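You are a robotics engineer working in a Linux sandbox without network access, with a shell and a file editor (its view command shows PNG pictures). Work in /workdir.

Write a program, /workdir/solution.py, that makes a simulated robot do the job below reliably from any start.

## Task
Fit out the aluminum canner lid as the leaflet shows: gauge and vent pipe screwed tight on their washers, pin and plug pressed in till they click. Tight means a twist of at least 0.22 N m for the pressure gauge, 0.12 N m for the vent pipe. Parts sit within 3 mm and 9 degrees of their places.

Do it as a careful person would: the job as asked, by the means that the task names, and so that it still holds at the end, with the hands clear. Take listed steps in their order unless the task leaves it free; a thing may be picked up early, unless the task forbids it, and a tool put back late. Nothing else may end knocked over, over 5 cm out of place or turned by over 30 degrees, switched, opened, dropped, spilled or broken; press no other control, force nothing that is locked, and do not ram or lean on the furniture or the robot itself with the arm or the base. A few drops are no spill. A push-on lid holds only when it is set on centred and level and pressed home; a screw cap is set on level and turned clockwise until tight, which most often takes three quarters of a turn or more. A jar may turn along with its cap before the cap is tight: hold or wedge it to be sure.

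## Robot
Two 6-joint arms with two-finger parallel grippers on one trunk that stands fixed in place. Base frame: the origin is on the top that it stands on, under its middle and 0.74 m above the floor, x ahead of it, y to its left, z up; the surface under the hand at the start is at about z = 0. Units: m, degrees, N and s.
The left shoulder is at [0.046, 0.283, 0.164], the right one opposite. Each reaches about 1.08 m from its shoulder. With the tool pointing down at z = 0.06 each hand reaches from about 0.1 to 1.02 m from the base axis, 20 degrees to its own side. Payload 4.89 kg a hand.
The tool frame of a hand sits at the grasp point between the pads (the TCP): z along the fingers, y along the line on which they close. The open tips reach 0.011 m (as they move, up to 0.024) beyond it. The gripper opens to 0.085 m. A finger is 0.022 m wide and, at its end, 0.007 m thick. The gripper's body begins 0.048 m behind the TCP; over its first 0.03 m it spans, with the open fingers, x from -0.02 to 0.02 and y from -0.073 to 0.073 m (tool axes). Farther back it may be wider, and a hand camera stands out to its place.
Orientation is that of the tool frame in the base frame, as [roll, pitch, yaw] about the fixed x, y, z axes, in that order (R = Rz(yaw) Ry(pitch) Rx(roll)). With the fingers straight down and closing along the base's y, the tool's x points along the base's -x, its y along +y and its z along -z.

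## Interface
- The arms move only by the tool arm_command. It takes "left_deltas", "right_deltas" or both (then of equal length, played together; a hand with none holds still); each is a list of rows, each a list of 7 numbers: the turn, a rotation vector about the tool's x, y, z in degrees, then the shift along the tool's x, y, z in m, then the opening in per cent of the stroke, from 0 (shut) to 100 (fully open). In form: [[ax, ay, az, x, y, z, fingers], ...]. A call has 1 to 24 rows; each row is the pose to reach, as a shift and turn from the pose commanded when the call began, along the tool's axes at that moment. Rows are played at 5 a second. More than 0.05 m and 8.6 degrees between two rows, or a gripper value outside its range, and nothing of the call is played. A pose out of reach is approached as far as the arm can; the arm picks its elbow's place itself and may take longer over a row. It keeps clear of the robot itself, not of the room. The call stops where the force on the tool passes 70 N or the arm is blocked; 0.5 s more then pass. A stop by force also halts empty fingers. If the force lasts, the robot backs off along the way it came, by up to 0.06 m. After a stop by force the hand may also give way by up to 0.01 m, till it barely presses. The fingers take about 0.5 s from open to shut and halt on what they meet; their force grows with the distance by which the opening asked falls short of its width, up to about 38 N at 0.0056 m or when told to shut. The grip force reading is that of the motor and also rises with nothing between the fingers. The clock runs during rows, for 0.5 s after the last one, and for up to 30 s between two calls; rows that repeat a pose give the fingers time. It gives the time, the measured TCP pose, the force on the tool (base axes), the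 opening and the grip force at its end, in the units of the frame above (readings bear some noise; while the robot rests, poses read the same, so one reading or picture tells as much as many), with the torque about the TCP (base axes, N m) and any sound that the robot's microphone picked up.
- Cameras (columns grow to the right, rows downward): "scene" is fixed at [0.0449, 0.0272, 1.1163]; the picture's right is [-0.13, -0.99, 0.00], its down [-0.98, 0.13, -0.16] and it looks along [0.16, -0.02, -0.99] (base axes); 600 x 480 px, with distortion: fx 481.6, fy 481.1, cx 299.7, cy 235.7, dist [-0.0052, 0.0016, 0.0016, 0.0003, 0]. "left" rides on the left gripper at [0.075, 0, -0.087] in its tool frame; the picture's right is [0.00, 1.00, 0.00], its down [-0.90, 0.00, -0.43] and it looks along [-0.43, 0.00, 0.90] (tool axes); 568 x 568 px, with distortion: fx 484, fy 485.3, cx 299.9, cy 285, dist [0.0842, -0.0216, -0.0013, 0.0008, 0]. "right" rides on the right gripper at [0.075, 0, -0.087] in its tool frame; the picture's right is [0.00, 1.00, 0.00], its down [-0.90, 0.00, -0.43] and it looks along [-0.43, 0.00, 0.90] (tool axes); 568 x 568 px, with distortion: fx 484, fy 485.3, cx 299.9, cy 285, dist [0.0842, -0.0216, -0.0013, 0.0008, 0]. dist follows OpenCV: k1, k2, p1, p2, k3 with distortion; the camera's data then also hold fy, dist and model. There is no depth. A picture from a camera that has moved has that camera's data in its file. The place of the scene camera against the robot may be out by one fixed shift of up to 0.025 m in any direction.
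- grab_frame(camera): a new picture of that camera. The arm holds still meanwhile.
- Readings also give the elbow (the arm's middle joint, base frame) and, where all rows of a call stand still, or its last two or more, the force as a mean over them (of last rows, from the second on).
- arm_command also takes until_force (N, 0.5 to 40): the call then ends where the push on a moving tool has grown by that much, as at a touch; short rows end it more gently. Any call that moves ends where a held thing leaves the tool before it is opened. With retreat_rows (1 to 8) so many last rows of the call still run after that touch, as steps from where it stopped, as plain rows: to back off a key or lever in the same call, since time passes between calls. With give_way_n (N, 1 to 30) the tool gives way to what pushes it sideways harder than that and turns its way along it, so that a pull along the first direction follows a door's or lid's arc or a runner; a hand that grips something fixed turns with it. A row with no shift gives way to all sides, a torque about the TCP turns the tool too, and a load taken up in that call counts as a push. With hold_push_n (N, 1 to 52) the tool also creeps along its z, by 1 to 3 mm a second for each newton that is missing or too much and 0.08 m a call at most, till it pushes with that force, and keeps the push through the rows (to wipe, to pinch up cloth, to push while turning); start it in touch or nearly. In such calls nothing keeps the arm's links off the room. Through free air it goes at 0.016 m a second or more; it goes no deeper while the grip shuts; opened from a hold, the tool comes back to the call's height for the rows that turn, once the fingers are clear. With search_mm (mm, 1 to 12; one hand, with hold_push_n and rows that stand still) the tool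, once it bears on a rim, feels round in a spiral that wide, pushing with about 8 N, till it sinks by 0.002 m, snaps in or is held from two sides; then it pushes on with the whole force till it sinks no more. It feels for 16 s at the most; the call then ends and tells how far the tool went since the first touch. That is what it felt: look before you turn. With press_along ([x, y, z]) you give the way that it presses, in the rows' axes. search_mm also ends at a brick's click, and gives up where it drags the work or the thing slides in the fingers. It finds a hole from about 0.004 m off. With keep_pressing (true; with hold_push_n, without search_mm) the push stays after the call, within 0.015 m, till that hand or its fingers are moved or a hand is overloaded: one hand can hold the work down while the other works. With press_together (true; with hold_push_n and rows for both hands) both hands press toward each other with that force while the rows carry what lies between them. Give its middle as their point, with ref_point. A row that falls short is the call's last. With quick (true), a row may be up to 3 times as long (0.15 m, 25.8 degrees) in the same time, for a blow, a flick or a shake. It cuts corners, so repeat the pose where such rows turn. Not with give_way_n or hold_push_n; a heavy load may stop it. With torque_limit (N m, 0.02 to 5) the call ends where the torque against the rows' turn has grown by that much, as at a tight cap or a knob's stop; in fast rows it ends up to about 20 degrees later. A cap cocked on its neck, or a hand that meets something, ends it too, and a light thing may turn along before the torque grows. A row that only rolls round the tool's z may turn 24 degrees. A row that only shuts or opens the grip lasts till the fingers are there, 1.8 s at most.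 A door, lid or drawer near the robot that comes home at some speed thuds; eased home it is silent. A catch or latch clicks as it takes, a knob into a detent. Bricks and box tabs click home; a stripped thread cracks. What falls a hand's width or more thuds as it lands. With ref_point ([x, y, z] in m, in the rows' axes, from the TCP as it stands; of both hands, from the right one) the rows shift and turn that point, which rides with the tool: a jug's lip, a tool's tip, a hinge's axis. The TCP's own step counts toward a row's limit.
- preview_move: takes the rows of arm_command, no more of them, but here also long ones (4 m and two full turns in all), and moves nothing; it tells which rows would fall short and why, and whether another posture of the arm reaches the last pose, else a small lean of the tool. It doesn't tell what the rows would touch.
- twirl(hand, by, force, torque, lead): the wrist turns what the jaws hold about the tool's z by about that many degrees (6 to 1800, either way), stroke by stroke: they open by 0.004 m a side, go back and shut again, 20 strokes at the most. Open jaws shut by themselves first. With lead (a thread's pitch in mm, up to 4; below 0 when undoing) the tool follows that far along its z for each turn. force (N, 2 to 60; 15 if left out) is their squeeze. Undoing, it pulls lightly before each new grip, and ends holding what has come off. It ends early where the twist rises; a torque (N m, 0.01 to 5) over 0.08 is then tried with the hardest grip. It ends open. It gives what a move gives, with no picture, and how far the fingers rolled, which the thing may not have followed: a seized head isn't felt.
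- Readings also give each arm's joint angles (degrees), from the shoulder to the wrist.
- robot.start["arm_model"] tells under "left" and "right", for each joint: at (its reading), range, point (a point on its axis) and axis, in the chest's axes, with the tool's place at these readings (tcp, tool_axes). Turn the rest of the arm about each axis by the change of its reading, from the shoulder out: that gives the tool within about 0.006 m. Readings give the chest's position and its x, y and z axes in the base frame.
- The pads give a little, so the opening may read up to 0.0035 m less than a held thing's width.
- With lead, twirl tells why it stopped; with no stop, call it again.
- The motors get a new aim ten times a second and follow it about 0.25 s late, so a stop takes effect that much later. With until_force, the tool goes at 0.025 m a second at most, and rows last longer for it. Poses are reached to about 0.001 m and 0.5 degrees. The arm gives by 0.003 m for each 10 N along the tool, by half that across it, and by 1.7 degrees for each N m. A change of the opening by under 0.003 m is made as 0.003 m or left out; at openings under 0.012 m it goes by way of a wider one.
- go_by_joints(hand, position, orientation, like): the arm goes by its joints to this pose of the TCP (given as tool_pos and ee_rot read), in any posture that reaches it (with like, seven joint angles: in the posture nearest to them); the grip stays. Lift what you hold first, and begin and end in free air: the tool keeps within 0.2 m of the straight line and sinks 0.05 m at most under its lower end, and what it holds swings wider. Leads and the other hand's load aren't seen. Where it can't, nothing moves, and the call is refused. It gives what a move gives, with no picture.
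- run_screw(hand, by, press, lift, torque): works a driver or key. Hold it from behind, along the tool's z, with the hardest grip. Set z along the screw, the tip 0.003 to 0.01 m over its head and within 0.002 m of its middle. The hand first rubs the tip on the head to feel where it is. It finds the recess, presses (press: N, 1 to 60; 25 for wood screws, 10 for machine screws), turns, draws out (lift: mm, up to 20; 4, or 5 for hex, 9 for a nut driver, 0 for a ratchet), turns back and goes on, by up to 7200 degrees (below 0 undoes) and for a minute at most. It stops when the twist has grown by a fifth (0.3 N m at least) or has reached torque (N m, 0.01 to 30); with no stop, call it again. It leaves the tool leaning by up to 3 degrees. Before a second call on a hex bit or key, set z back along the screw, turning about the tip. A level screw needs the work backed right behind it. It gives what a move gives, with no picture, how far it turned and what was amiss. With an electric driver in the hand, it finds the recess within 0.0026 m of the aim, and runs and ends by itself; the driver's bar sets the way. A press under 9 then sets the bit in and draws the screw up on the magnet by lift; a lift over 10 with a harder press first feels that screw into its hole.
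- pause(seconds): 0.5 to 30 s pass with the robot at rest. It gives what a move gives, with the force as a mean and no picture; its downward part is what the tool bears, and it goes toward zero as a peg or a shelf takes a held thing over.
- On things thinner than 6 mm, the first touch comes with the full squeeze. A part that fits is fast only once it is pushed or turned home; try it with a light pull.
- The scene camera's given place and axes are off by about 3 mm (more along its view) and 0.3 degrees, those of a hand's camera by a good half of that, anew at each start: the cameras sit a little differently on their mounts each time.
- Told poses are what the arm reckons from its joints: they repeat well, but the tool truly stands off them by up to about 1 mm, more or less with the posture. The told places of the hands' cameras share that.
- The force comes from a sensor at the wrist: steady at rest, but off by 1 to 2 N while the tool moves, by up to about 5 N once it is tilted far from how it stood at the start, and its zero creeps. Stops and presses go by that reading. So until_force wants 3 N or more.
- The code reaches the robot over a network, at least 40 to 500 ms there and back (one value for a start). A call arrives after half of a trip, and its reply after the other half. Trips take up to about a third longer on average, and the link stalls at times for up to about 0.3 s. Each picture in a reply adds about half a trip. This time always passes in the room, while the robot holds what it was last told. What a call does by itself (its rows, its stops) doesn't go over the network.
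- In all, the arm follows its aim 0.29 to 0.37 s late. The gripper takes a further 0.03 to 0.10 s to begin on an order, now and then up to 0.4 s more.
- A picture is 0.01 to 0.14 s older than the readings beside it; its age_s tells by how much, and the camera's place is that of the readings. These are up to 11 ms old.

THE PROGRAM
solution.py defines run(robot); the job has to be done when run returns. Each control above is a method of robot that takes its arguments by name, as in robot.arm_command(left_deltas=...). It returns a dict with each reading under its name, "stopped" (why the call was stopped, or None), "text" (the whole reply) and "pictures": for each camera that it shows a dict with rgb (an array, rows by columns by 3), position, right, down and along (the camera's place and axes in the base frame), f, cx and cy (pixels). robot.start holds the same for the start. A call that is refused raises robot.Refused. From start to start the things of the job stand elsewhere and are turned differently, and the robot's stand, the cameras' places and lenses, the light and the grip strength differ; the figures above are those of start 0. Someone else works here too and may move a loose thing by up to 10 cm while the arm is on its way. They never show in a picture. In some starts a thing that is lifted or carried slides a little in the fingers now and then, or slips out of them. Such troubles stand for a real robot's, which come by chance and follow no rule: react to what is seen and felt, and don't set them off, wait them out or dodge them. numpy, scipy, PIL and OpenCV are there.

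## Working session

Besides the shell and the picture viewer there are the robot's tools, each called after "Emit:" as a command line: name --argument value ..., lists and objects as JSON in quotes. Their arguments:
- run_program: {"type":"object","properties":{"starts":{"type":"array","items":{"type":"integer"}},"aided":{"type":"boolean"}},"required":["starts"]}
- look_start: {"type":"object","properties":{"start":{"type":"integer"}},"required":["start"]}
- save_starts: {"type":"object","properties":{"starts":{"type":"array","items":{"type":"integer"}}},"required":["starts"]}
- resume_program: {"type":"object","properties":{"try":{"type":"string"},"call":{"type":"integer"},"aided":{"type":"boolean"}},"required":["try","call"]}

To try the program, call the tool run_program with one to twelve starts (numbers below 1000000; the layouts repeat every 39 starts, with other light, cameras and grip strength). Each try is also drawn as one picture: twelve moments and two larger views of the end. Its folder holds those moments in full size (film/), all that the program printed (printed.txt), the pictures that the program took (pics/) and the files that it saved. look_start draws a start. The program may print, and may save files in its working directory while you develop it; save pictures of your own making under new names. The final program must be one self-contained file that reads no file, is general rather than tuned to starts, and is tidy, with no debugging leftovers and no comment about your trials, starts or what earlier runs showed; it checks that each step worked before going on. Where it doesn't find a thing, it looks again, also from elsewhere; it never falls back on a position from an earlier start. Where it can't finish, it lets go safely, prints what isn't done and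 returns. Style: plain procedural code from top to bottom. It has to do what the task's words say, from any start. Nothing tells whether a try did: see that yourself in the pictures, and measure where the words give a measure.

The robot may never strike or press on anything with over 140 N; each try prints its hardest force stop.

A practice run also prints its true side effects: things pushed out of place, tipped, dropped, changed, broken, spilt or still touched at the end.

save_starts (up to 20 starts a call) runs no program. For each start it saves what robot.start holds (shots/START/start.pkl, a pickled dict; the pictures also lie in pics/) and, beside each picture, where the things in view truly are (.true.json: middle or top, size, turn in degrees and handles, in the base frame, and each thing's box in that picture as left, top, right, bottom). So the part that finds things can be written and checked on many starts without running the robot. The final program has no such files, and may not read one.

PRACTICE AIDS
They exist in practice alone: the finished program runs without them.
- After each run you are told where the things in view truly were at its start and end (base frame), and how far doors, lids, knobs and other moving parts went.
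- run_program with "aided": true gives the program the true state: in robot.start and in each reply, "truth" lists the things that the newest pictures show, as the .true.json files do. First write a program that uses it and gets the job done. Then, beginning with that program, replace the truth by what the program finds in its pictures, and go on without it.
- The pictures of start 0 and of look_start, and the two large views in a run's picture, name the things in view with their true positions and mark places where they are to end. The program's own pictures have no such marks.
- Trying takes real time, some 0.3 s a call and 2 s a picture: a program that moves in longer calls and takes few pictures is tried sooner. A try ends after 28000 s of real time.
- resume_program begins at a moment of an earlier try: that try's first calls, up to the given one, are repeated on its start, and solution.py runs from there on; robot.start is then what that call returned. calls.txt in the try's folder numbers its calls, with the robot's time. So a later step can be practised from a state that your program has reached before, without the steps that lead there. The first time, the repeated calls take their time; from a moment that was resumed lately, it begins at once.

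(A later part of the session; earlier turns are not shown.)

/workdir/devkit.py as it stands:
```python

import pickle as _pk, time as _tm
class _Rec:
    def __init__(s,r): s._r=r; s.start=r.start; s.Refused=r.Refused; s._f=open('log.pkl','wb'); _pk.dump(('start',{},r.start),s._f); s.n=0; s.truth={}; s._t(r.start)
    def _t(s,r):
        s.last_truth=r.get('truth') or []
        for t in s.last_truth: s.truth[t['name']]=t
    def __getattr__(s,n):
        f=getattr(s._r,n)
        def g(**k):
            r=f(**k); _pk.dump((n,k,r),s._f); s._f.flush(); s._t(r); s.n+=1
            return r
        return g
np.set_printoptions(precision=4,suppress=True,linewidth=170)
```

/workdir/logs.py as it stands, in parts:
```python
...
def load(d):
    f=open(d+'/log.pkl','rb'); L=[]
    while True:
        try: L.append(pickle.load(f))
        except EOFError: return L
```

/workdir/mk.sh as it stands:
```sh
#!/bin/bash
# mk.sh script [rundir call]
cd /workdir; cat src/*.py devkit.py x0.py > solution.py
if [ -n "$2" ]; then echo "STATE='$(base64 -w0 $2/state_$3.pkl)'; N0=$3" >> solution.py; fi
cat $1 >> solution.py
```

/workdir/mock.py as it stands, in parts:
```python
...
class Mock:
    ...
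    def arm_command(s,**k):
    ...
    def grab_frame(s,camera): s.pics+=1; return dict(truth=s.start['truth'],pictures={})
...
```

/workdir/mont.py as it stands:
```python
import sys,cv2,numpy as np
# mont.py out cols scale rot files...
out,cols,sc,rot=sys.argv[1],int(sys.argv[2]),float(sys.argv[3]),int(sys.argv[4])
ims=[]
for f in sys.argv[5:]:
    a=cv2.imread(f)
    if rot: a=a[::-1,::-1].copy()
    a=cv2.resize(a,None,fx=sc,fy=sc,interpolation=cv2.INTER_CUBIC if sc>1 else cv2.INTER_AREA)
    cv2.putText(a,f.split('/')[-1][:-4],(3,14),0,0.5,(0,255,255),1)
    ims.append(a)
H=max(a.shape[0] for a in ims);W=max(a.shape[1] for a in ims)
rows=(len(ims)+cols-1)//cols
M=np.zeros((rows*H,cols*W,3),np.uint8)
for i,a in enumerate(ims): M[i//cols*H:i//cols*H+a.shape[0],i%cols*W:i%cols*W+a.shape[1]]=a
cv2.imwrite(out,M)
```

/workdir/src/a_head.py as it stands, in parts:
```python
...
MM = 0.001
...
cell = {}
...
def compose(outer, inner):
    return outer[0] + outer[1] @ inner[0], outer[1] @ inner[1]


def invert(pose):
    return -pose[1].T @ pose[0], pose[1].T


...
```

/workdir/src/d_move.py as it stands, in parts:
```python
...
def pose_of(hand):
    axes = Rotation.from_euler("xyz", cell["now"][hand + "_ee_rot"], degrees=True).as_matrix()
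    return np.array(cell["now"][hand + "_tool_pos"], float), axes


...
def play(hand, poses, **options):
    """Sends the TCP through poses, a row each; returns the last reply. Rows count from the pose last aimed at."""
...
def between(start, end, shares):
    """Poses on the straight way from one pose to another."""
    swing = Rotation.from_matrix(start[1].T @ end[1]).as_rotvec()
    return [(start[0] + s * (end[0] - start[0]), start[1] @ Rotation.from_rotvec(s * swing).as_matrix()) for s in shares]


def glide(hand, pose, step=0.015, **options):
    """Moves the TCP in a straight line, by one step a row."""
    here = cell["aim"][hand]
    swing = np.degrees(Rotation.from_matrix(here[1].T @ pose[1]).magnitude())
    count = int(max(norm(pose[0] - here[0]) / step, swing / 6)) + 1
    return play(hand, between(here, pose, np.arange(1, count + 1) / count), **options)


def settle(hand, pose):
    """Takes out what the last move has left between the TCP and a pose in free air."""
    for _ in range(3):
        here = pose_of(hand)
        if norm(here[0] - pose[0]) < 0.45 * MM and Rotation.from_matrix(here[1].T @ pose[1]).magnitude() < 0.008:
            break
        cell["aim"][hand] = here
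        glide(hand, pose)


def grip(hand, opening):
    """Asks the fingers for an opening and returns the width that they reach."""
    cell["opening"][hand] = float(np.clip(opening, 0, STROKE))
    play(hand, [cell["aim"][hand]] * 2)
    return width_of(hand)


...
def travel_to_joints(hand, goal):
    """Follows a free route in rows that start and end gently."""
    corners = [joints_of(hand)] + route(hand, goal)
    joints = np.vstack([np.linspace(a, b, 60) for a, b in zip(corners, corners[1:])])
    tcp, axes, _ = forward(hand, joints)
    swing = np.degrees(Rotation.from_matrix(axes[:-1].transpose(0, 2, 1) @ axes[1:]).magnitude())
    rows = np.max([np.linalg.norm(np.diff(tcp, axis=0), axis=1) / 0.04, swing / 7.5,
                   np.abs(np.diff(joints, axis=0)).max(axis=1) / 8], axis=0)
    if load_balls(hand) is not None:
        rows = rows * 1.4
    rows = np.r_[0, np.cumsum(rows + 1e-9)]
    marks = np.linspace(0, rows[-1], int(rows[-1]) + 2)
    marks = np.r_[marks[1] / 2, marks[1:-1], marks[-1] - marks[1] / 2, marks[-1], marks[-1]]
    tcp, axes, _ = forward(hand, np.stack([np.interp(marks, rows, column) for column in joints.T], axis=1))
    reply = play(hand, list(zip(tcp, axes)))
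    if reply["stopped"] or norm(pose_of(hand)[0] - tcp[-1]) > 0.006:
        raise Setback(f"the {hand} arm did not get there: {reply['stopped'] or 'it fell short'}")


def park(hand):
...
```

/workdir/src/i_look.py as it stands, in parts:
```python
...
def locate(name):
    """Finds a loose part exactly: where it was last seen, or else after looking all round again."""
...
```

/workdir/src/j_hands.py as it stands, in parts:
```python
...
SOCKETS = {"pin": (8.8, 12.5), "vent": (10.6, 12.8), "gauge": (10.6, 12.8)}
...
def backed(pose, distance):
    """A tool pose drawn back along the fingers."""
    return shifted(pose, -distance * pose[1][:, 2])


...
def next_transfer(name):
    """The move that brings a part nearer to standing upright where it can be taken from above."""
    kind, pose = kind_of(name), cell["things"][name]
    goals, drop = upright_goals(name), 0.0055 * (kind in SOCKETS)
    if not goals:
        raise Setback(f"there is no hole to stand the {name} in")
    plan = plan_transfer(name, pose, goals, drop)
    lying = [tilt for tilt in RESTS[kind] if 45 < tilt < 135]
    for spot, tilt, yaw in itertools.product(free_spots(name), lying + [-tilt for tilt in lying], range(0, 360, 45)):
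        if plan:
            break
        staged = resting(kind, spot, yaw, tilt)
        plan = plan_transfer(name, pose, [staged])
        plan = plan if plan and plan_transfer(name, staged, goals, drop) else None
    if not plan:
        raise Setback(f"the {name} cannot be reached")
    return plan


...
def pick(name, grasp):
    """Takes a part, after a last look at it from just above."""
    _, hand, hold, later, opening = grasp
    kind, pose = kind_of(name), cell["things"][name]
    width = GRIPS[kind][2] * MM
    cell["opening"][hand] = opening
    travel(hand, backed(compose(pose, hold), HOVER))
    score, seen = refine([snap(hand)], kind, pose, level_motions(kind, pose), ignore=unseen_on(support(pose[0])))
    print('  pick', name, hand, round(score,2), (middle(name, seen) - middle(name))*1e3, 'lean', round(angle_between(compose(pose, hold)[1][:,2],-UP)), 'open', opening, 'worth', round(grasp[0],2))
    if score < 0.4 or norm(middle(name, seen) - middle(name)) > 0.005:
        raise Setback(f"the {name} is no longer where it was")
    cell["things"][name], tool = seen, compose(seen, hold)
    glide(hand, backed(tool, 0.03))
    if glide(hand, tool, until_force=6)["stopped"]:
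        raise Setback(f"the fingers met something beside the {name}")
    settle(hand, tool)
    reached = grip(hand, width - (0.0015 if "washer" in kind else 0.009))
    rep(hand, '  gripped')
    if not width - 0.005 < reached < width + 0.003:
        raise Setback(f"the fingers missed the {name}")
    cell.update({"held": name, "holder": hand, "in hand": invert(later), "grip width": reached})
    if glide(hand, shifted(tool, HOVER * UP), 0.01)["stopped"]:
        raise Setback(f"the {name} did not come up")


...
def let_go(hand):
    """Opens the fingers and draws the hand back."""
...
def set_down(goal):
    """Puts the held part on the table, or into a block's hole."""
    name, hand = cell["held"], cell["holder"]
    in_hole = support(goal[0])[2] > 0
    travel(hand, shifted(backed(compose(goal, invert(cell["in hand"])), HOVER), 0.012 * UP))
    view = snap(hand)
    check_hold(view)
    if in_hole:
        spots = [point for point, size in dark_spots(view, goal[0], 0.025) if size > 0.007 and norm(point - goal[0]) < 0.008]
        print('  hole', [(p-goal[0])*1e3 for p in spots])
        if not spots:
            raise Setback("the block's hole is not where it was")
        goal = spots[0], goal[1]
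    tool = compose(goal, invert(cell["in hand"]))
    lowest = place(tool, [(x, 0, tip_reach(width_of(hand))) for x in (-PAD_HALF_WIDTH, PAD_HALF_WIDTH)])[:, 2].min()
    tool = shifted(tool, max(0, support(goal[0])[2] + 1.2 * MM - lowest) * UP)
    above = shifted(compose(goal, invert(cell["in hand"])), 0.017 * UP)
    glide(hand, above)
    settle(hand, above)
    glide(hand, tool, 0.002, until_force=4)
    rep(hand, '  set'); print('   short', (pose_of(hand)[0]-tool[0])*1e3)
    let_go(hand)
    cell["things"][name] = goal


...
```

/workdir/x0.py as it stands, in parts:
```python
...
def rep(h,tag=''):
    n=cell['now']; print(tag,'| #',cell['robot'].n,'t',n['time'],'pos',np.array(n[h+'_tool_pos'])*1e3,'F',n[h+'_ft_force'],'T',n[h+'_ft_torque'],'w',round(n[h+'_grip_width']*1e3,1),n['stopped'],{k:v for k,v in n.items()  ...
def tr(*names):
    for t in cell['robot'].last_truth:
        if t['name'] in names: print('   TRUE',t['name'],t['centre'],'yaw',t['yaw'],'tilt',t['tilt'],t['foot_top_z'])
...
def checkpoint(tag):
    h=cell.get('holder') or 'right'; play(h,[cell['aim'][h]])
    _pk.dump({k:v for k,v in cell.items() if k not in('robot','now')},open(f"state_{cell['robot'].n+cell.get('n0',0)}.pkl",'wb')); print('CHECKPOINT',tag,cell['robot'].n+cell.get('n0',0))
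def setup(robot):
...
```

View /workdir/runs/015_start1/film.png

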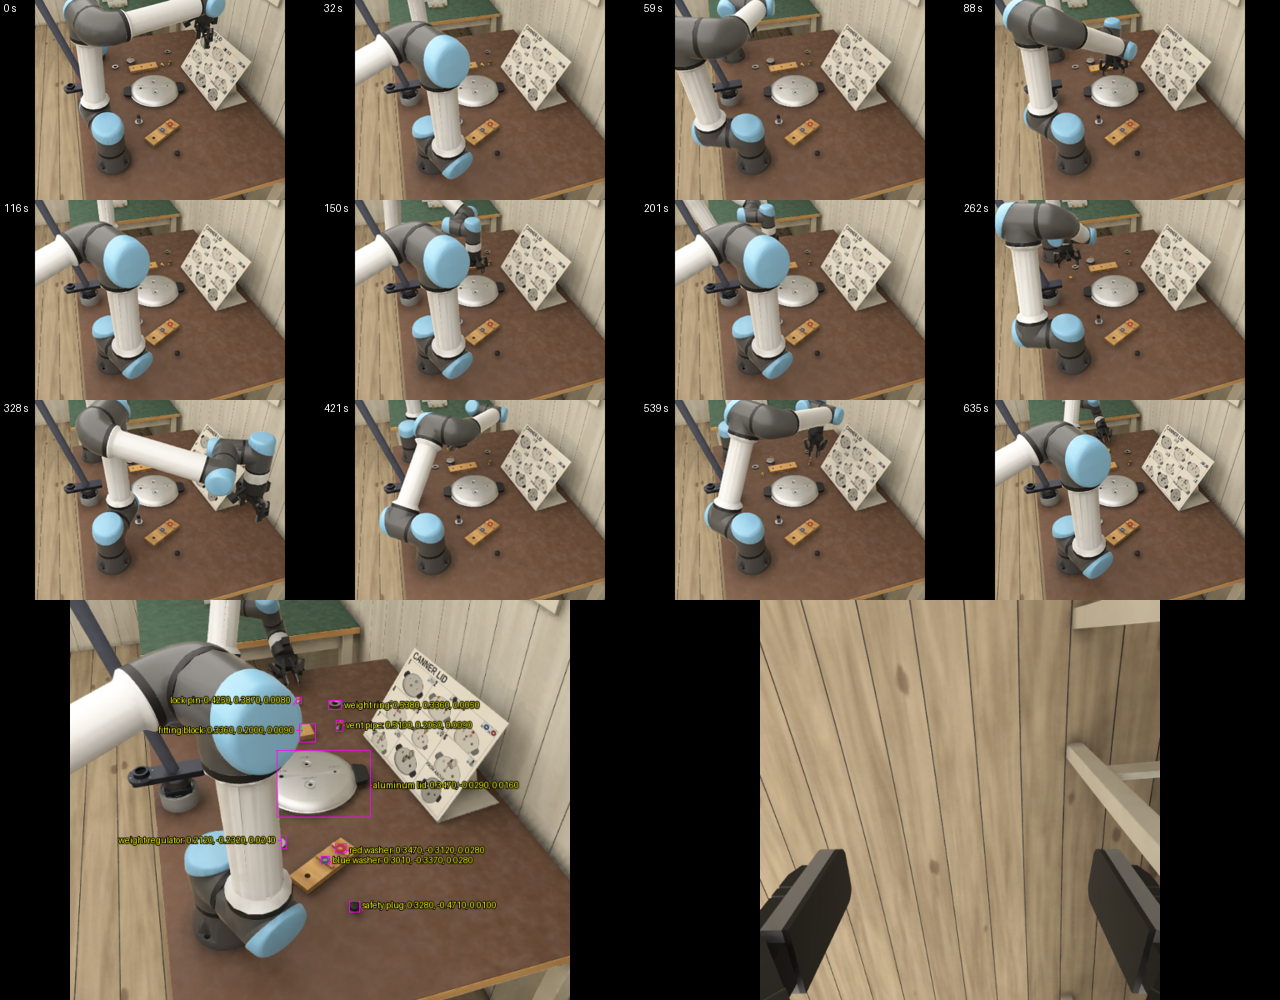

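```bash
cd /workdir; cat logs.py; python - <<'E'
import pickle,numpy as np
f=open('runs/015_start1/log.pkl','rb'); L=[]
while True:
    try: L.append(pickle.load(f))
    except EOFError: break
for i,(n,k,r) in enumerate(L[:30]):
    t=[x for x in r.get('truth') or [] if x['name']=='lock pin']
    print(i,n,r.get('left_tool_pos'),r.get('left_ee_rot'),r.get('left_grip_width'),r.get('left_ft_force'),[(x['centre'],x['yaw'],x['tilt']) for x in t])
E
python mont.py v/a.png 5 1 0 runs/015_start1/d*.png
```

```text
import pickle
def load(d):
    f=open(d+'/log.pkl','rb'); L=[]
    while True:
        try: L.append(pickle.load(f))
        except EOFError: return L
0 start [0.3467, -0.029, 0.1245] [180.0, -0.1, -87.9] 0.0852 [-0.2, 0.1, 0.1] [([0.463, 0.196, 0.009], -65.0, 90)]
1 arm_command [0.4664, 0.1856, 0.1011] [-179.9, -0.1, -75.0] 0.0852 [-0.3, -0.2, -0.2] [([0.463, 0.196, 0.009], -65.0, 90)]
2 grab_frame None None None None [([0.463, 0.196, 0.009], -65.0, 90)]
3 arm_command [0.4541, 0.2019, 0.1009] [180.0, 0.2, 150.1] 0.0852 [0.1, 0.7, -0.1] [([0.463, 0.196, 0.009], -65.0, 90)]
4 grab_frame None None None None [([0.463, 0.196, 0.009], -65.0, 90)]
5 arm_command [0.448, 0.2284, 0.0844] [-180.0, 19.9, 115.0] 0.0295 [0.3, 0.4, -0.9] [([0.463, 0.196, 0.009], -65.0, 90)]
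6 grab_frame None None None None [([0.463, 0.196, 0.009], -65.0, 90)]
7 arm_command [0.4528, 0.2193, 0.0557] [180.0, 19.8, 114.5] 0.0295 [0.1, 0.6, -0.6] [([0.463, 0.196, 0.009], -65.0, 90)]
8 arm_command [0.4572, 0.2101, 0.0276] [180.0, 19.9, 114.5] 0.0295 [0.1, 0.3, -0.6] [([0.463, 0.196, 0.009], -65.0, 90)]
9 arm_command [0.4562, 0.2104, 0.0286] [180.0, 19.9, 114.6] 0.0295 [0.4, 0.5, -0.8] [([0.463, 0.196, 0.009], -65.0, 90)]
10 arm_command [0.4562, 0.2102, 0.0277] [180.0, 19.9, 114.1] 0.0295 [0.5, 0.7, -1.1] [([0.463, 0.196, 0.009], -65.0, 90)]
11 arm_command [0.4572, 0.2105, 0.0287] [180.0, 20.6, 114.6] 0.0295 [0.2, 0.5, -1.4] [([0.463, 0.196, 0.009], -65.0, 90)]
12 arm_command [0.4572, 0.2104, 0.0287] [180.0, 20.6, 114.5] 0.0168 [0.5, 0.4, -1.0] [([0.464, 0.196, 0.009], 24.0, 90)]
13 arm_command [0.4564, 0.2104, 0.0888] [180.0, 20.6, 114.5] 0.0168 [0.4, 0.9, -1.2] [([0.463, 0.196, 0.069], 22.0, 90)]
14 arm_command [0.3467, 0.1622, 0.0942] [-179.4, -69.7, 149.7] 0.0168 [2.2, -0.6, 3.9] [([0.329, 0.172, 0.079], -30.0, 1)]
15 arm_command [0.3463, 0.1627, 0.0654] [-179.3, -69.7, 149.6] 0.0168 [2.2, -1.0, 3.5] [([0.329, 0.172, 0.05], -30.0, 1)]
16 grab_frame None None None None [([0.329, 0.172, 0.05], -30.0, 1)]
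17 arm_command [0.2968, 0.1904, 0.0498] [-179.3, -69.6, 149.6] 0.0168 [2.3, -1.2, 3.5] [([0.279, 0.2, 0.034], -30.0, 1)]
18 arm_command [0.2975, 0.1901, 0.0496] [179.6, -70.3, 150.2] 0.0168 [1.9, -1.2, 3.4] [([0.28, 0.2, 0.035], -30.0, 1)]
19 arm_command [0.2973, 0.1901, 0.0497] [-179.3, -69.6, 149.1] 0.0168 [2.0, -1.1, 3.3] [([0.28, 0.2, 0.034], -30.0, 1)]
20 arm_command [0.2965, 0.1904, 0.0497] [179.5, -70.3, 150.7] 0.0168 [2.4, -1.2, 3.8] [([0.279, 0.2, 0.034], -30.0, 1)]
21 arm_command [0.2967, 0.1903, 0.0381] [179.6, -70.3, 150.7] 0.0168 [2.1, -1.1, 3.4] [([0.279, 0.2, 0.023], -30.0, 1)]
22 arm_command [0.2967, 0.1903, 0.0381] [179.6, -70.2, 150.7] 0.0276 [2.1, -0.8, 3.5] [([0.147, 0.169, 0.009], -143.0, 90)]
23 arm_command [0.3461, 0.1623, 0.0588] [179.6, -70.2, 150.7] 0.0276 [1.2, -1.1, 3.2] [([0.132, 0.158, 0.009], 37.0, 90)]
24 arm_command [0.2696, 0.1938, 0.1113] [179.9, 0.2, -149.7] 0.0852 [-0.5, 0.2, -0.8] [([0.132, 0.158, 0.009], 37.0, 90)]
25 grab_frame None None None None [([0.132, 0.158, 0.009], 37.0, 90)]
26 arm_command [0.4053, 0.3993, 0.3456] [179.8, -10.2, -179.7] 0.0852 [-0.2, 0.3, -0.2] [([0.132, 0.158, 0.009], 37.0, 90)]
27 grab_frame None None None None [([0.132, 0.158, 0.009], 37.0, 90)]
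28 arm_command [0.3868, 0.0185, 0.3431] [179.8, -10.1, -179.8] 0.0852 [0.1, 0.6, 0.4] [([0.132, 0.158, 0.009], 37.0, 90)]
29 grab_frame None None None None [([0.132, 0.158, 0.009], 37.0, 90)]
```

View /workdir/v/a.png

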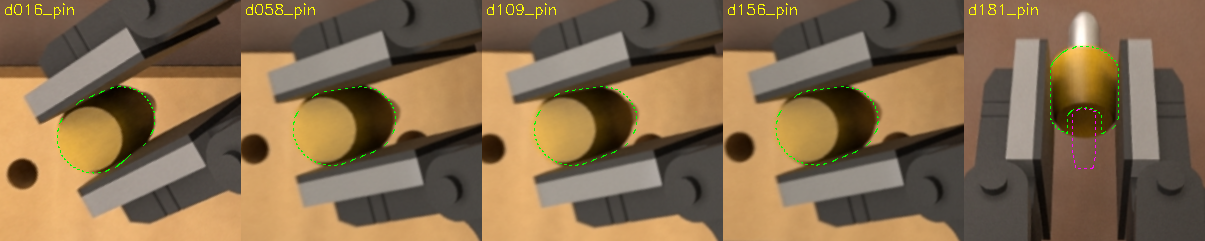

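```bash
cd /workdir; cat > solution.py <<'E'
import numpy as np
def run(robot):
    def show(tag,r):
        t=[x for x in r.get('truth') or [] if x['name'] in('lock pin','fitting block')]
        print(tag,r['time'],r['left_tool_pos'],r['left_ee_rot'],r['left_grip_width'],r['left_ft_force'],r['left_ft_torque'],r.get('heard'),[(x['centre'],x['tilt'],x['foot_top_z']) for x in t])
    show('s',robot.start)
    r=robot.grab_frame(camera='left')
    for w in (0.0135,0.0165,0.0195,0.0225,0.0255):
        r=robot.arm_command(left_deltas=[[0,0,0,0,0,0,w/0.085*100]]); show(w,r)
        r=robot.grab_frame(camera='left')
    print(r['text'])
E
```

```text
(no output)
```

Emit:
resume_program --try "runs/015_start1" --call 82 --aided true

```text
start 1: the program ran to its end; ended at 202 s after 11 calls; force stops 0; side effects: none; picture: runs/016_start1/film.png
truly, at the start (base frame, m): aluminum lid middle [0.347, -0.029, 0.016], turned 171.0 degrees; red washer middle [0.347, -0.312, 0.028], turned -61.0 degrees; blue washer middle [0.301, -0.337, 0.028], turned -61.0 degrees; weight regulator middle [0.212, -0.232, 0.024], turned 7.0 degrees; weight ring middle [0.176, 0.26, 0.005], turned -41.0 degrees; weight ring middle [0.538, 0.336, 0.005], turned -38.0 degrees; pressure gauge middle [0.284, 0.3, 0.012], turned -19.0 degrees; vent pipe middle [0.51, 0.206, 0.009], turned -30.0 degrees; lock pin middle [0.463, 0.196, 0.009], turned -65.0 degrees; safety plug middle [0.328, -0.471, 0.01], turned -159.0 degrees; leaflet middle [0.68, -0.051, 0.133], turned -85.0 degrees; fitting block middle [0.34, 0.2, 0.009], turned -90.0 degrees
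truly, at the end (base frame, m): aluminum lid middle [0.347, -0.029, 0.016], turned 171.0 degrees; red washer middle [0.347, -0.312, 0.028], turned -61.0 degrees; blue washer middle [0.301, -0.337, 0.028], turned -61.0 degrees; weight regulator middle [0.212, -0.232, 0.024], turned 7.0 degrees; weight ring middle [0.176, 0.26, 0.005], turned -41.0 degrees; pressure gauge middle [0.284, 0.3, 0.012], turned -19.0 degrees; lock pin middle [0.434, -0.004, 0.039], turned -102.0 degrees; safety plug middle [0.328, -0.471, 0.01], turned -159.0 degrees; fitting block middle [0.341, 0.2, 0.009], turned -90.0 degrees; leaflet middle [0.68, -0.051, 0.133], turned -85.0 degrees
s 193.1 [0.2968, 0.1904, 0.0383] [179.6, -70.3, 150.7] 0.0168 [2.1, -1.1, 3.4] [-0.22, -0.15, 0.18] None [([0.279, 0.2, 0.023], 1, [0.01, 0.036]), ([0.34, 0.2, 0.009], 0, [0.0, 0.018])]
0.0135 194.9 [0.2968, 0.1904, 0.0384] [179.6, -70.2, 150.7] 0.0168 [1.9, -0.9, 3.3] [-0.22, -0.15, 0.18] None [([0.279, 0.2, 0.023], 1, [0.01, 0.036]), ([0.34, 0.2, 0.009], 0, [0.0, 0.018])]
0.0165 196.8 [0.2968, 0.1904, 0.0383] [179.6, -70.2, 150.7] 0.0168 [2.0, -1.2, 3.4] [-0.22, -0.15, 0.15] thud [([0.436, -0.016, 0.038], 67, [0.025, 0.05]), ([0.341, 0.2, 0.009], 0, [0.0, 0.018])]
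0.0195 198.7 [0.2968, 0.1904, 0.0383] [179.6, -70.2, 150.7] 0.0197 [1.7, -1.1, 3.6] [-0.22, -0.18, 0.13] None [([0.341, 0.2, 0.009], 0, [0.0, 0.018])]
0.0225 200.6 [0.2968, 0.1904, 0.0383] [179.6, -70.2, 150.7] 0.0228 [1.9, -1.2, 3.4] [-0.2, -0.15, 0.14] None [([0.341, 0.2, 0.009], 0, [0.0, 0.018])]
0.0255 201.9 [0.2968, 0.1904, 0.0383] [179.6, -70.2, 150.7] 0.0259 [1.7, -1.3, 3.7] [-0.22, -0.2, 0.12] None [([0.341, 0.2, 0.009], 0, [0.0, 0.018])]
taken
```

```bash
cd /workdir; cat > mini.py <<'E'
import numpy as np
from scipy.spatial.transform import Rotation as Ro
np.set_printoptions(precision=2,suppress=True,linewidth=200)
class M:
    def __init__(s,robot,h,names,g):
        s.robot=robot; s.h=h; s.names=names; s.g=g; s.r=robot.start; s.show('start')
    def R(s): return Ro.from_euler('xyz',s.r[s.h+'_ee_rot'],degrees=True).as_matrix()
    def show(s,tag):
        r=s.r; h=s.h
        t=[x for x in r.get('truth') or [] if x['name'] in s.names]
        print(tag,r['time'],np.array(r[h+'_tool_pos'])*1e3,r[h+'_ee_rot'],round(r[h+'_grip_width']*1e3,1),'F',r[h+'_ft_force'],'T',r[h+'_ft_torque'],r.get('heard'),(r['stopped'] or '')[:60],[(x['centre'],x['yaw'],x['tilt']) for x in t])
    def go(s,d=(0,0,0),g=None,n=1,**k):
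        if g is not None: s.g=g
        v=s.R().T@np.array(d)/1e3
        s.r=s.robot.arm_command(**{s.h+'_deltas':[[0,0,0,*(v*(i+1)/n),s.g/85*100] for i in range(n)]},**k); s.show(str((d,s.g)))
E
cat mini.py > solution.py; cat >> solution.py <<'E'
def run(robot):
    m=M(robot,'left',('lock pin','fitting block'),8)
    for d in [(1,0,0),(1,0,0),(-1,0,0),(-1,0,0),(-1,0,0),(-1,0,0),(1,0,0),(1,0,0),(0,1,0),(0,1,0),(0,-1,0),(0,-1,0),(0,-1,0),(0,-1,0),(0,1,0),(0,1,0),(0,0,-1),(0,0,-1),(0,0,-1),(0,0,-1),(0,0,2)]:
        m.go(d)
    m.go(g=22)
E
```

```text
(no output)
```

Emit:
resume_program --try "runs/015_start1" --call 82 --aided true

```text
start 1: the program ran to its end; ended at 215 s after 22 calls; force stops 0; side effects: none; picture: runs/017_start1/film.png
truly, at the start (base frame, m): aluminum lid middle [0.347, -0.029, 0.016], turned 171.0 degrees; red washer middle [0.347, -0.312, 0.028], turned -61.0 degrees; blue washer middle [0.301, -0.337, 0.028], turned -61.0 degrees; weight regulator middle [0.212, -0.232, 0.024], turned 7.0 degrees; weight ring middle [0.176, 0.26, 0.005], turned -41.0 degrees; weight ring middle [0.538, 0.336, 0.005], turned -38.0 degrees; pressure gauge middle [0.284, 0.3, 0.012], turned -19.0 degrees; vent pipe middle [0.51, 0.206, 0.009], turned -30.0 degrees; lock pin middle [0.463, 0.196, 0.009], turned -65.0 degrees; safety plug middle [0.328, -0.471, 0.01], turned -159.0 degrees; leaflet middle [0.68, -0.051, 0.133], turned -85.0 degrees; fitting block middle [0.34, 0.2, 0.009], turned -90.0 degrees
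truly, at the end (base frame, m): aluminum lid middle [0.347, -0.029, 0.016], turned 171.0 degrees; red washer middle [0.347, -0.312, 0.028], turned -61.0 degrees; blue washer middle [0.301, -0.337, 0.028], turned -61.0 degrees; weight regulator middle [0.212, -0.232, 0.024], turned 7.0 degrees; weight ring middle [0.176, 0.26, 0.005], turned -41.0 degrees; pressure gauge middle [0.284, 0.3, 0.012], turned -19.0 degrees; lock pin middle [0.203, 0.195, 0.009], turned -70.0 degrees; safety plug middle [0.328, -0.471, 0.01], turned -159.0 degrees; fitting block middle [0.339, 0.2, 0.009], turned -90.0 degrees; leaflet middle [0.68, -0.051, 0.133], turned -85.0 degrees
.21, -0.18, 0.11] None  [([0.279, 0.201, 0.023], -30.0, 1), ([0.339, 0.2, 0.009], -90.0, 0)]
((0, 1, 0), 8) 202.9 [296.5 192.6  37.9] [179.6, -70.2, 150.7] 16.8 F [1.5, -1.5, 3.3] T [-0.17, -0.17, 0.06] None  [([0.279, 0.202, 0.023], -30.0, 1), ([0.338, 0.201, 0.009], -91.0, 0)]
((0, -1, 0), 8) 203.9 [297.  191.3  37.9] [179.6, -70.3, 150.7] 16.8 F [1.6, -1.3, 3.4] T [-0.21, -0.18, 0.09] None  [([0.279, 0.201, 0.023], -30.0, 1), ([0.339, 0.201, 0.009], -91.0, 0)]
((0, -1, 0), 8) 204.9 [296.7 190.4  37.9] [179.6, -70.3, 150.7] 16.8 F [1.6, -1.3, 3.2] T [-0.2, -0.15, 0.11] None  [([0.279, 0.2, 0.023], -30.0, 1), ([0.339, 0.201, 0.009], -90.0, 0)]
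((0, -1, 0), 8) 205.9 [296.4 189.4  37.7] [179.6, -70.3, 150.7] 16.8 F [1.7, -0.8, 3.4] T [-0.22, -0.17, 0.15] None  [([0.279, 0.199, 0.023], -30.0, 1), ([0.339, 0.2, 0.009], -90.0, 0)]
((0, -1, 0), 8) 206.9 [297.3 188.1  37.9] [179.6, -70.3, 150.7] 16.8 F [1.4, -1.0, 3.3] T [-0.21, -0.17, 0.11] None  [([0.28, 0.198, 0.022], -30.0, 1), ([0.339, 0.199, 0.009], -90.0, 0)]
((0, 1, 0), 8) 207.9 [296.5 189.4  37.5] [179.6, -70.2, 150.7] 16.8 F [2.0, -1.1, 3.2] T [-0.19, -0.15, 0.15] None  [([0.279, 0.199, 0.022], -30.0, 1), ([0.339, 0.199, 0.009], -90.0, 0)]
((0, 1, 0), 8) 208.8 [296.8 190.4  37.7] [179.6, -70.2, 150.7] 16.8 F [1.7, -1.5, 3.2] T [-0.19, -0.15, 0.12] None  [([0.279, 0.2, 0.022], -30.0, 1), ([0.339, 0.2, 0.009], -90.0, 0)]
((0, 0, -1), 8) 209.8 [296.8 190.4  37.7] [179.6, -70.2, 150.7] 16.8 F [1.8, -1.4, 3.1] T [-0.17, -0.13, 0.11] None  [([0.279, 0.2, 0.022], -30.0, 1), ([0.339, 0.2, 0.009], -90.0, 0)]
((0, 0, -1), 8) 210.8 [296.9 190.1  36.4] [179.6, -70.3, 150.6] 16.8 F [1.7, -1.3, 4.3] T [-0.22, -0.21, 0.12] None  [([0.279, 0.2, 0.021], -30.0, 1), ([0.339, 0.2, 0.009], -90.0, 0)]
((0, 0, -1), 8) 211.8 [297.  190.1  36.3] [179.8, -70.4, 150.4] 16.8 F [1.6, -1.3, 7.4] T [-0.22, -0.14, 0.1] None  [([0.279, 0.2, 0.021], -30.0, 1), ([0.339, 0.2, 0.009], -90.0, 0)]
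((0, 0, -1), 8) 212.8 [297.  190.1  36.2] [179.9, -70.6, 150.4] 16.8 F [2.0, -1.3, 11.7] T [-0.2, -0.07, 0.11] None  [([0.279, 0.2, 0.021], -30.0, 1), ([0.339, 0.2, 0.009], -90.0, 0)]
((0, 0, 2), 8) 213.8 [296.9 190.1  36.4] [179.6, -70.3, 150.6] 16.8 F [1.6, -1.1, 5.0] T [-0.24, -0.2, 0.14] None  [([0.279, 0.2, 0.021], -30.0, 1), ([0.339, 0.2, 0.009], -90.0, 0)]
((0, 0, 0), 22) 215.0 [297.  190.1  36.4] [179.7, -70.3, 150.6] 21.6 F [1.7, -1.1, 4.0] T [-0.24, -0.23, 0.13] None  [([0.198, 0.195, 0.012], -97.0, 93), ([0.339, 0.2, 0.009], -90.0, 0)]
```

```bash
cd /workdir; head -10 runs/017_start1/printed.txt; python - <<'E'
import json
print(json.load(open('shots/1/pics/000_scene.true.json')) if __import__('os').path.exists('shots/1/pics/000_scene.true.json') else __import__('os').listdir('shots/1'))
E
```

```text
start 193.1 [296.8 190.4  38.3] [179.6, -70.3, 150.7] 16.8 F [2.1, -1.1, 3.4] T [-0.22, -0.15, 0.18] None  [([0.279, 0.2, 0.023], -30.0, 1), ([0.34, 0.2, 0.009], -90.0, 0)]
((1, 0, 0), 8) 194.0 [297.7 190.2  38.2] [179.6, -70.2, 150.7] 16.8 F [1.8, -0.8, 3.4] T [-0.23, -0.18, 0.17] None  [([0.28, 0.2, 0.023], -30.0, 1), ([0.34, 0.2, 0.009], -90.0, 0)]
((1, 0, 0), 8) 195.0 [298.6 190.8  38.2] [179.6, -70.3, 150.6] 16.8 F [1.4, -0.9, 3.2] T [-0.21, -0.13, 0.18] None  [([0.281, 0.201, 0.023], -30.0, 1), ([0.34, 0.2, 0.009], -90.0, 0)]
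((-1, 0, 0), 8) 196.0 [297.6 190.1  38.1] [179.6, -70.2, 150.7] 16.8 F [1.8, -1.4, 3.2] T [-0.19, -0.14, 0.1] None  [([0.28, 0.2, 0.023], -30.0, 1), ([0.34, 0.2, 0.009], -90.0, 0)]
((-1, 0, 0), 8) 197.0 [296.6 190.3  38.2] [179.5, -70.2, 150.7] 16.8 F [2.7, -0.9, 3.6] T [-0.22, -0.21, 0.14] None  [([0.279, 0.2, 0.023], -30.0, 1), ([0.34, 0.2, 0.009], -90.0, 0)]
((-1, 0, 0), 8) 198.0 [296.  190.7  38.1] [179.6, -70.2, 150.7] 16.8 F [2.5, -1.1, 3.2] T [-0.2, -0.16, 0.1] None  [([0.278, 0.201, 0.023], -30.0, 1), ([0.339, 0.2, 0.009], -90.0, 0)]
((-1, 0, 0), 8) 199.0 [294.7 189.9  38.1] [179.5, -70.2, 150.7] 16.8 F [2.6, -0.8, 3.2] T [-0.18, -0.16, 0.13] None  [([0.277, 0.2, 0.023], -30.0, 1), ([0.338, 0.2, 0.009], -90.0, 0)]
((1, 0, 0), 8) 199.9 [295.8 190.5  38.1] [179.6, -70.3, 150.7] 16.8 F [1.9, -1.4, 3.0] T [-0.15, -0.13, 0.1] None  [([0.278, 0.201, 0.023], -30.0, 1), ([0.338, 0.2, 0.009], -90.0, 0)]
((1, 0, 0), 8) 200.9 [296.8 190.6  38.1] [179.6, -70.3, 150.6] 16.8 F [1.1, -1.3, 3.4] T [-0.19, -0.14, 0.13] None  [([0.279, 0.2, 0.023], -30.0, 1), ([0.338, 0.2, 0.009], -90.0, 0)]
((0, 1, 0), 8) 201.9 [297.1 191.5  37.9] [179.6, -70.2, 150.6] 16.8 F [1.2, -1.3, 3.3] T [-0.21, -0.18, 0.11] None  [([0.279, 0.201, 0.023], -30.0, 1), ([0.339, 0.2, 0.009], -90.0, 0)]
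{'time_s': 0.0, 'things': [{'name': 'aluminum lid', 'centre': [0.347, -0.029, 0.016], 'size': [0.334, 0.27, 0.032], 'yaw': 171.0, 'tilt': 0, 'foot_top_z': [0.0, 0.032], 'box': [212, 180, 360, 260]}, {'name': 'red washer', 'centre': [0.347, -0.312, 0.028], 'size': [0.026, 0.025, 0.003], 'yaw': -61.0, 'tilt': 0, 'foot_top_z': [0.026, 0.029], 'box': [318, 292, 331, 303]}, {'name': 'blue washer', 'centre': [0.301, -0.337, 0.028], 'size': [0.02, 0.019, 0.003], 'yaw': -61.0, 'tilt': 0, 'foot_top_z': [0.026, 0.029], 'box': [301, 307, 311, 316]}, {'name': 'weight regulator', 'centre': [0.212, -0.232, 0.024], 'size': [0.038, 0.038, 0.047], 'yaw': 7.0, 'tilt': 0, 'foot_top_z': [0.0, 0.047], 'box': [240, 274, 259, 300]}, {'name': 'weight ring', 'centre': [0.176, 0.26, 0.005], 'size': [0.04, 0.04, 0.01], 'yaw': -41.0, 'tilt': 0, 'foot_top_z': [0.0, 0.01], 'box': [185, 155, 201, 168]}, {'name': 'weight ring', 'centre': [0.538, 0.336, 0.005], 'size': [0.04, 0.04, 0.01], 'yaw': -38.0, 'tilt': 0, 'foot_top_z': [0.0, 0.01], 'box': [310, 120, 325, 131]}, {'name': 'pressure gauge', 'centre': [0.284, 0.3, 0.012], 'size': [0.055, 0.023, 0.081], 'yaw': -19.0, 'tilt': 90, 'foot_top_z': [0.0, 0.023], 'box': [219, 135, 240, 157]}, {'name': 'vent pipe', 'centre': [0.51, 0.206, 0.009], 'size': [0.02, 0.017, 0.049], 'yaw': -30.0, 'tilt': 90, 'foot_top_z': [0.0, 0.017], 'box': [319, 144, 327, 157]}, {'name': 'lock pin', 'centre': [0.463, 0.196, 0.009], 'size': [0.017, 0.017, 0.025], 'yaw': -65.0, 'tilt': 90, 'foot_top_z': [0.0, 0.017], 'box': [301, 151, 310, 158]}, {'name': 'safety plug', 'centre': [0.328, -0.471, 0.01], 'size': [0.022, 0.022, 0.02], 'yaw': -159.0, 'tilt': 0, 'foot_top_z': [0.0, 0.02], 'box': [335, 361, 347, 374]}, {'name': 'leaflet', 'centre': [0.68, -0.051, 0.133], 'size': [0.42,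 0.193, 0.265], 'yaw': -85.0, 'tilt': 0, 'foot_top_z': [0.0, 0.265], 'box': [350, 62, 519, 267]}, {'name': 'fitting block', 'centre': [0.34, 0.2, 0.009], 'size': [0.06, 0.17, 0.018], 'yaw': -90.0, 'tilt': 0, 'foot_top_z': [0.0, 0.018], 'box': [225, 148, 295, 177]}]}
```

```bash
cd /workdir; ls runs/016_start1/pics; python mont.py v/a.png 2 1 0 runs/015_start1/pics/085_left.png $(ls runs/016_start1/pics/*.png | head -1)
```

```text
110_left.json
110_left.png
112_left.json
112_left.png
114_left.json
114_left.png
116_left.json
116_left.png
119_left.json
119_left.png
121_left.json
121_left.png
```

View /workdir/v/a.png

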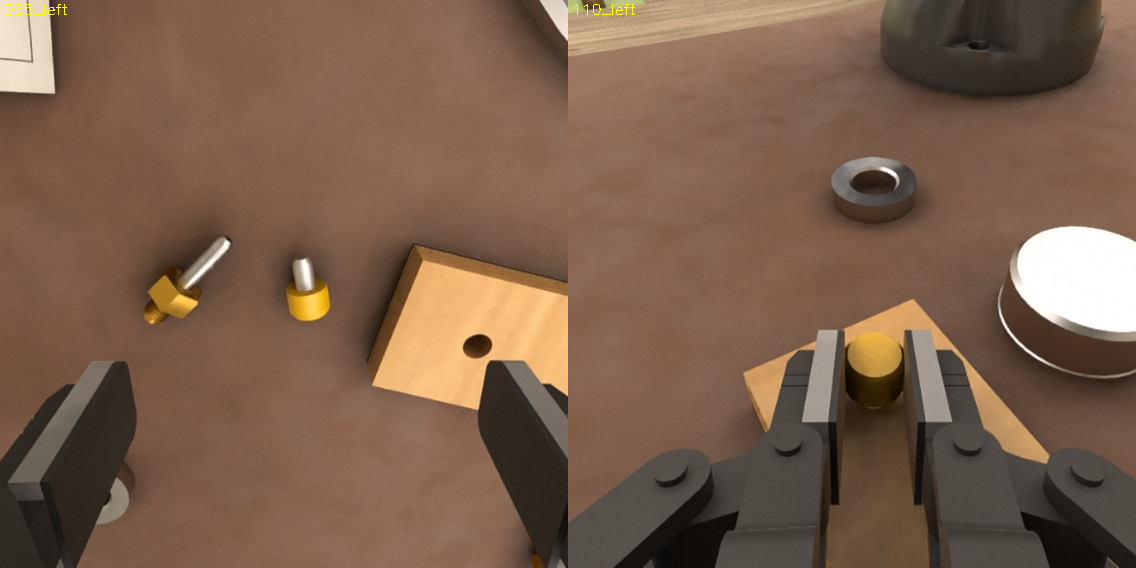

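```bash
cd /workdir; cat > x1.py <<'E'
def run(robot):
    robot=setup(robot)
    h='left'; base=cell['aim'][h]; rng=np.random.default_rng(1)
    def err(p):
        d=compose(invert(p),pose_of(h)); return np.r_[d[0]*1e3,Rotation.from_matrix(d[1]).as_rotvec(degrees=True)]
    def off(p,v): return compose(p,(np.array(v[:3])*MM,Rotation.from_rotvec(v[3:],degrees=True).as_matrix()))
    for mode in (0,1,2):
        E=[]
        for i in range(10):
            p=off(base,rng.uniform(-1,1,6)*[1,1,1,.7,.7,.7])
            play(h,[[p,p],[off(p,[4,4,-4,2.5,2.5,2.5]),p,p],[off(p,[4,4,-4,2.5,2.5,2.5])]*2+[p]*4][mode]); E.append(err(p))
        E=np.array(E); print(mode,'mean',E.mean(0),'sd',E.std(0),'max',np.abs(E).max(0))
    for i in range(1,13):
        p=off(base,[0.2*i,0,0,0,0,0]); play(h,[p]); print(err(base))
E
./mk.sh x1.py runs/014_start1 61
```

```text
(no output)
```

Emit:
resume_program --try "runs/014_start1" --call 61 --aided true

```text
start 1: the program ran to its end; ended at 214 s after 42 calls; force stops 0; side effects: none; picture: runs/018_start1/film.png
truly, at the start (base frame, m): aluminum lid middle [0.347, -0.029, 0.016], turned 171.0 degrees; red washer middle [0.347, -0.312, 0.028], turned -61.0 degrees; blue washer middle [0.301, -0.337, 0.028], turned -61.0 degrees; weight regulator middle [0.212, -0.232, 0.024], turned 7.0 degrees; weight ring middle [0.176, 0.26, 0.005], turned -41.0 degrees; weight ring middle [0.538, 0.336, 0.005], turned -38.0 degrees; pressure gauge middle [0.284, 0.3, 0.012], turned -19.0 degrees; vent pipe middle [0.51, 0.206, 0.009], turned -30.0 degrees; lock pin middle [0.463, 0.196, 0.009], turned -65.0 degrees; safety plug middle [0.328, -0.471, 0.01], turned -159.0 degrees; leaflet middle [0.68, -0.051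, 0.133], turned -85.0 degrees; fitting block middle [0.34, 0.2, 0.009], turned -90.0 degrees
truly, at the end (base frame, m): aluminum lid middle [0.347, -0.029, 0.016], turned 171.0 degrees; red washer middle [0.347, -0.312, 0.028], turned -61.0 degrees; blue washer middle [0.301, -0.337, 0.028], turned -61.0 degrees; weight regulator middle [0.212, -0.232, 0.024], turned 7.0 degrees; weight ring middle [0.538, 0.336, 0.005], turned -38.0 degrees; vent pipe middle [0.51, 0.206, 0.009], turned -30.0 degrees; lock pin middle [0.463, 0.196, 0.009], turned -65.0 degrees; safety plug middle [0.328, -0.471, 0.01], turned -159.0 degrees; fitting block middle [0.34, 0.2, 0.009], turned -90.0 degrees; leaflet middle [0.68, -0.051, 0.133], turned -85.0 degrees; washer block middle [0.301, -0.337, 0.013], turned -61.0 degrees
0 mean [ 0.126 -0.317  0.571  0.092  0.075 -0.015] sd [0.255 0.356 0.281 0.147 0.128 0.147] max [0.491 0.949 0.938 0.315 0.231 0.322]
1 mean [ 0.136 -0.442  0.819  0.094  0.034  0.004] sd [0.219 0.272 0.226 0.111 0.114 0.098] max [0.433 0.849 1.274 0.299 0.225 0.204]
2 mean [ 0.032 -0.61   0.751  0.064  0.064  0.027] sd [0.187 0.195 0.341 0.088 0.167 0.077] max [0.384 0.9   1.322 0.214 0.366 0.186]
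[-0.14  -0.503  0.3    0.3   -0.001 -0.199]
[ 0.852 -0.267  0.6    0.3   -0.001 -0.199]
[ 0.752 -0.271  0.6    0.3   -0.001 -0.199]
[ 0.752 -0.271  0.6    0.3   -0.001 -0.199]
[ 0.752 -0.271  0.6    0.3   -0.001 -0.199]
[ 0.752 -0.271  0.6    0.3   -0.001 -0.199]
[ 0.752 -0.271  0.6    0.3   -0.001 -0.199]
[ 1.977 -0.926  0.5    0.2   -0.    -0.199]
[ 1.977 -0.926  0.5    0.3   -0.001 -0.199]
[ 1.977 -0.926  0.5    0.3   -0.001 -0.199]
[ 1.977 -0.926  0.5    0.3   -0.001 -0.199]
[ 1.977 -0.926  0.5    0.3   -0.001 -0.199]
```

```bash
cd /workdir; python - <<'E'
s=open('src/d_move.py').read()
a=s.index('def settle'); b=s.index('def grip')
s=s[:a]+'''def settle(hand, pose, step=0.015):
    """Glides to a pose in free air, and learns from where the tool comes to stand."""
    reply = glide(hand, pose, step)
    cell["aim"][hand] = between(cell["aim"][hand], pose_of(hand), [0.6])[0]
    return reply


'''+s[b:]
s=s.replace('''it fell short'}")
''','''it fell short'}")
    cell["aim"][hand] = between(cell["aim"][hand], pose_of(hand), [0.6])[0]
''')
open('src/d_move.py','w').write(s)
s=open('src/j_hands.py').read()
s=s.replace("    glide(hand, backed(tool, 0.03))\n","    settle(hand, backed(tool, 0.03))\n").replace("    settle(hand, tool)\n","").replace("    glide(hand, above)\n","")
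s=s.replace("0.0055 * (kind in SOCKETS)","0.0")
open('src/j_hands.py','w').write(s)
E
cat > x1.py <<'E'
def run(robot):
    robot=setup(robot)
    for n in ('pin','vent','gauge'):
        try:
            locate(n)
            grasp, goal = next_transfer(n)
            pick(n, grasp); checkpoint('held '+n)
            set_down(goal); tr(NM[n],'fitting block')
        except Setback as e:
            print('SETBACK',e); let_go(cell['holder'])
E
cat >> x0.py <<'E'
NM={'pin':'lock pin','plug':'safety plug','vent':'vent pipe','gauge':'pressure gauge','regulator':'weight regulator','ring 1':'weight ring','ring 2':'weight ring','red washer':'red washer','blue washer':'blue washer'}
E
sed -i "s/n\['stopped'\],{k/(n['stopped'] or '')[:70],{k/" x0.py
./mk.sh x1.py runs/014_start1 61
```

```text
(no output)
```

Emit:
resume_program --try "runs/014_start1" --call 61 --aided true

```text
start 1: the program ran to its end; ended at 276 s after 50 calls; force stops 0; side effects: none; picture: runs/019_start1/film.png
truly, at the start (base frame, m): aluminum lid middle [0.347, -0.029, 0.016], turned 171.0 degrees; red washer middle [0.347, -0.312, 0.028], turned -61.0 degrees; blue washer middle [0.301, -0.337, 0.028], turned -61.0 degrees; weight regulator middle [0.212, -0.232, 0.024], turned 7.0 degrees; weight ring middle [0.176, 0.26, 0.005], turned -41.0 degrees; weight ring middle [0.538, 0.336, 0.005], turned -38.0 degrees; pressure gauge middle [0.284, 0.3, 0.012], turned -19.0 degrees; vent pipe middle [0.51, 0.206, 0.009], turned -30.0 degrees; lock pin middle [0.463, 0.196, 0.009], turned -65.0 degrees; safety plug middle [0.328, -0.471, 0.01], turned -159.0 degrees; leaflet middle [0.68, -0.051, 0.133], turned -85.0 degrees; fitting block middle [0.34, 0.2,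 0.009], turned -90.0 degrees
truly, at the end (base frame, m): aluminum lid middle [0.347, -0.029, 0.016], turned 171.0 degrees; red washer middle [0.347, -0.312, 0.028], turned -61.0 degrees; blue washer middle [0.301, -0.337, 0.028], turned -61.0 degrees; weight regulator middle [0.212, -0.232, 0.024], turned 7.0 degrees; weight ring middle [0.176, 0.26, 0.005], turned -41.0 degrees; pressure gauge middle [0.503, 0.301, 0.014], turned 140.0 degrees; vent pipe middle [0.512, 0.208, 0.009], turned -31.0 degrees; lock pin middle [0.279, 0.201, 0.018], turned -30.0 degrees; safety plug middle [0.328, -0.471, 0.01], turned -159.0 degrees; fitting block middle [0.34, 0.2, 0.009], turned -90.0 degrees; leaflet middle [0.681, -0.046, 0.133], turned -85.0 degrees
  inspect pin 0.88 0.89 [0.463 0.196 0.008] [ 0.011  0.001 -0.397] 90 2.5
  pick pin left 0.84 [-0.089  0.444  0.   ] lean 20 open 0.029 worth 1.13
  gripped | # 9 t 174.1 pos [454.1 215.9  28.2] F [0.3, 0.8, -0.5] T [-0.11, -0.02, -0.07] w 16.8  {}
CHECKPOINT held pin 72
  hold pin 0.17 [-0.675 -0.     2.122] [ 0.     4.321 -0.   ] 16.1
  hole [array([ 0.23 , -0.289,  0.   ])]
  set | # 16 t 189.3 pos [297.4 190.3  39.1] F [2.0, -0.8, 4.3] T [-0.23, -0.17, 0.17] w 16.1 stopped in row 9 (left hand): the force on the tool changed by as much {}
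   short [0.22  0.245 0.894]
   TRUE lock pin [0.279, 0.201, 0.018] yaw -30.0 tilt 0 [0.005, 0.03]
   TRUE fitting block [0.34, 0.2, 0.009] yaw -90.0 tilt 0 [0.0, 0.018]
  inspect vent 0.76 0.77 [0.51  0.206 0.009] [ 0.234 -0.175 -1.636] 90 0.4
  pick vent left 0.75 [-0.424 -1.123  0.   ] lean 20 open 0.032 worth 1.52
  gripped | # 27 t 215.7 pos [505.7 198.4  31.5] F [-3.4, -2.8, 8.4] T [0.03, -0.04, 0.02] w 15.1  {}
SETBACK the vent did not come up
  inspect gauge 0.85 0.87 [0.283 0.299 0.012] [ 0.389  0.191 -1.675] 90 1.6
  pick gauge right 0.79 [-0.579 -1.634  0.   ] lean 30 open 0.066 worth 1.79
  gripped | # 43 t 259.7 pos [276.7 282.4  24.4] F [-0.1, 0.4, 2.5] T [-0.15, -0.03, -0.02] w 54.7  {}
CHECKPOINT held gauge 106
  hold gauge 0.57 [-2.339 -0.     1.803] [-0.    -1.578 -0.   ] 54.0
  hole []
SETBACK the block's hole is not where it was
```

```bash
cd /workdir; cat $(ls -d runs/* | tail -1)/printed.txt | cut -c1-220
```

```text
  inspect pin 0.88 0.89 [0.463 0.196 0.008] [ 0.011  0.001 -0.397] 90 2.5
  pick pin left 0.84 [-0.089  0.444  0.   ] lean 20 open 0.029 worth 1.13
  gripped | # 9 t 174.1 pos [454.1 215.9  28.2] F [0.3, 0.8, -0.5] T [-0.11, -0.02, -0.07] w 16.8  {}
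CHECKPOINT held pin 72
  hold pin 0.17 [-0.675 -0.     2.122] [ 0.     4.321 -0.   ] 16.1
  hole [array([ 0.23 , -0.289,  0.   ])]
  set | # 16 t 189.3 pos [297.4 190.3  39.1] F [2.0, -0.8, 4.3] T [-0.23, -0.17, 0.17] w 16.1 stopped in row 9 (left hand): the force on the tool changed by as much {}
   short [0.22  0.245 0.894]
   TRUE lock pin [0.279, 0.201, 0.018] yaw -30.0 tilt 0 [0.005, 0.03]
   TRUE fitting block [0.34, 0.2, 0.009] yaw -90.0 tilt 0 [0.0, 0.018]
  inspect vent 0.76 0.77 [0.51  0.206 0.009] [ 0.234 -0.175 -1.636] 90 0.4
  pick vent left 0.75 [-0.424 -1.123  0.   ] lean 20 open 0.032 worth 1.52
  gripped | # 27 t 215.7 pos [505.7 198.4  31.5] F [-3.4, -2.8, 8.4] T [0.03, -0.04, 0.02] w 15.1  {}
SETBACK the vent did not come up
  inspect gauge 0.85 0.87 [0.283 0.299 0.012] [ 0.389  0.191 -1.675] 90 1.6
  pick gauge right 0.79 [-0.579 -1.634  0.   ] lean 30 open 0.066 worth 1.79
  gripped | # 43 t 259.7 pos [276.7 282.4  24.4] F [-0.1, 0.4, 2.5] T [-0.15, -0.03, -0.02] w 54.7  {}
CHECKPOINT held gauge 106
  hold gauge 0.57 [-2.339 -0.     1.803] [-0.    -1.578 -0.   ] 54.0
  hole []
SETBACK the block's hole is not where it was
```

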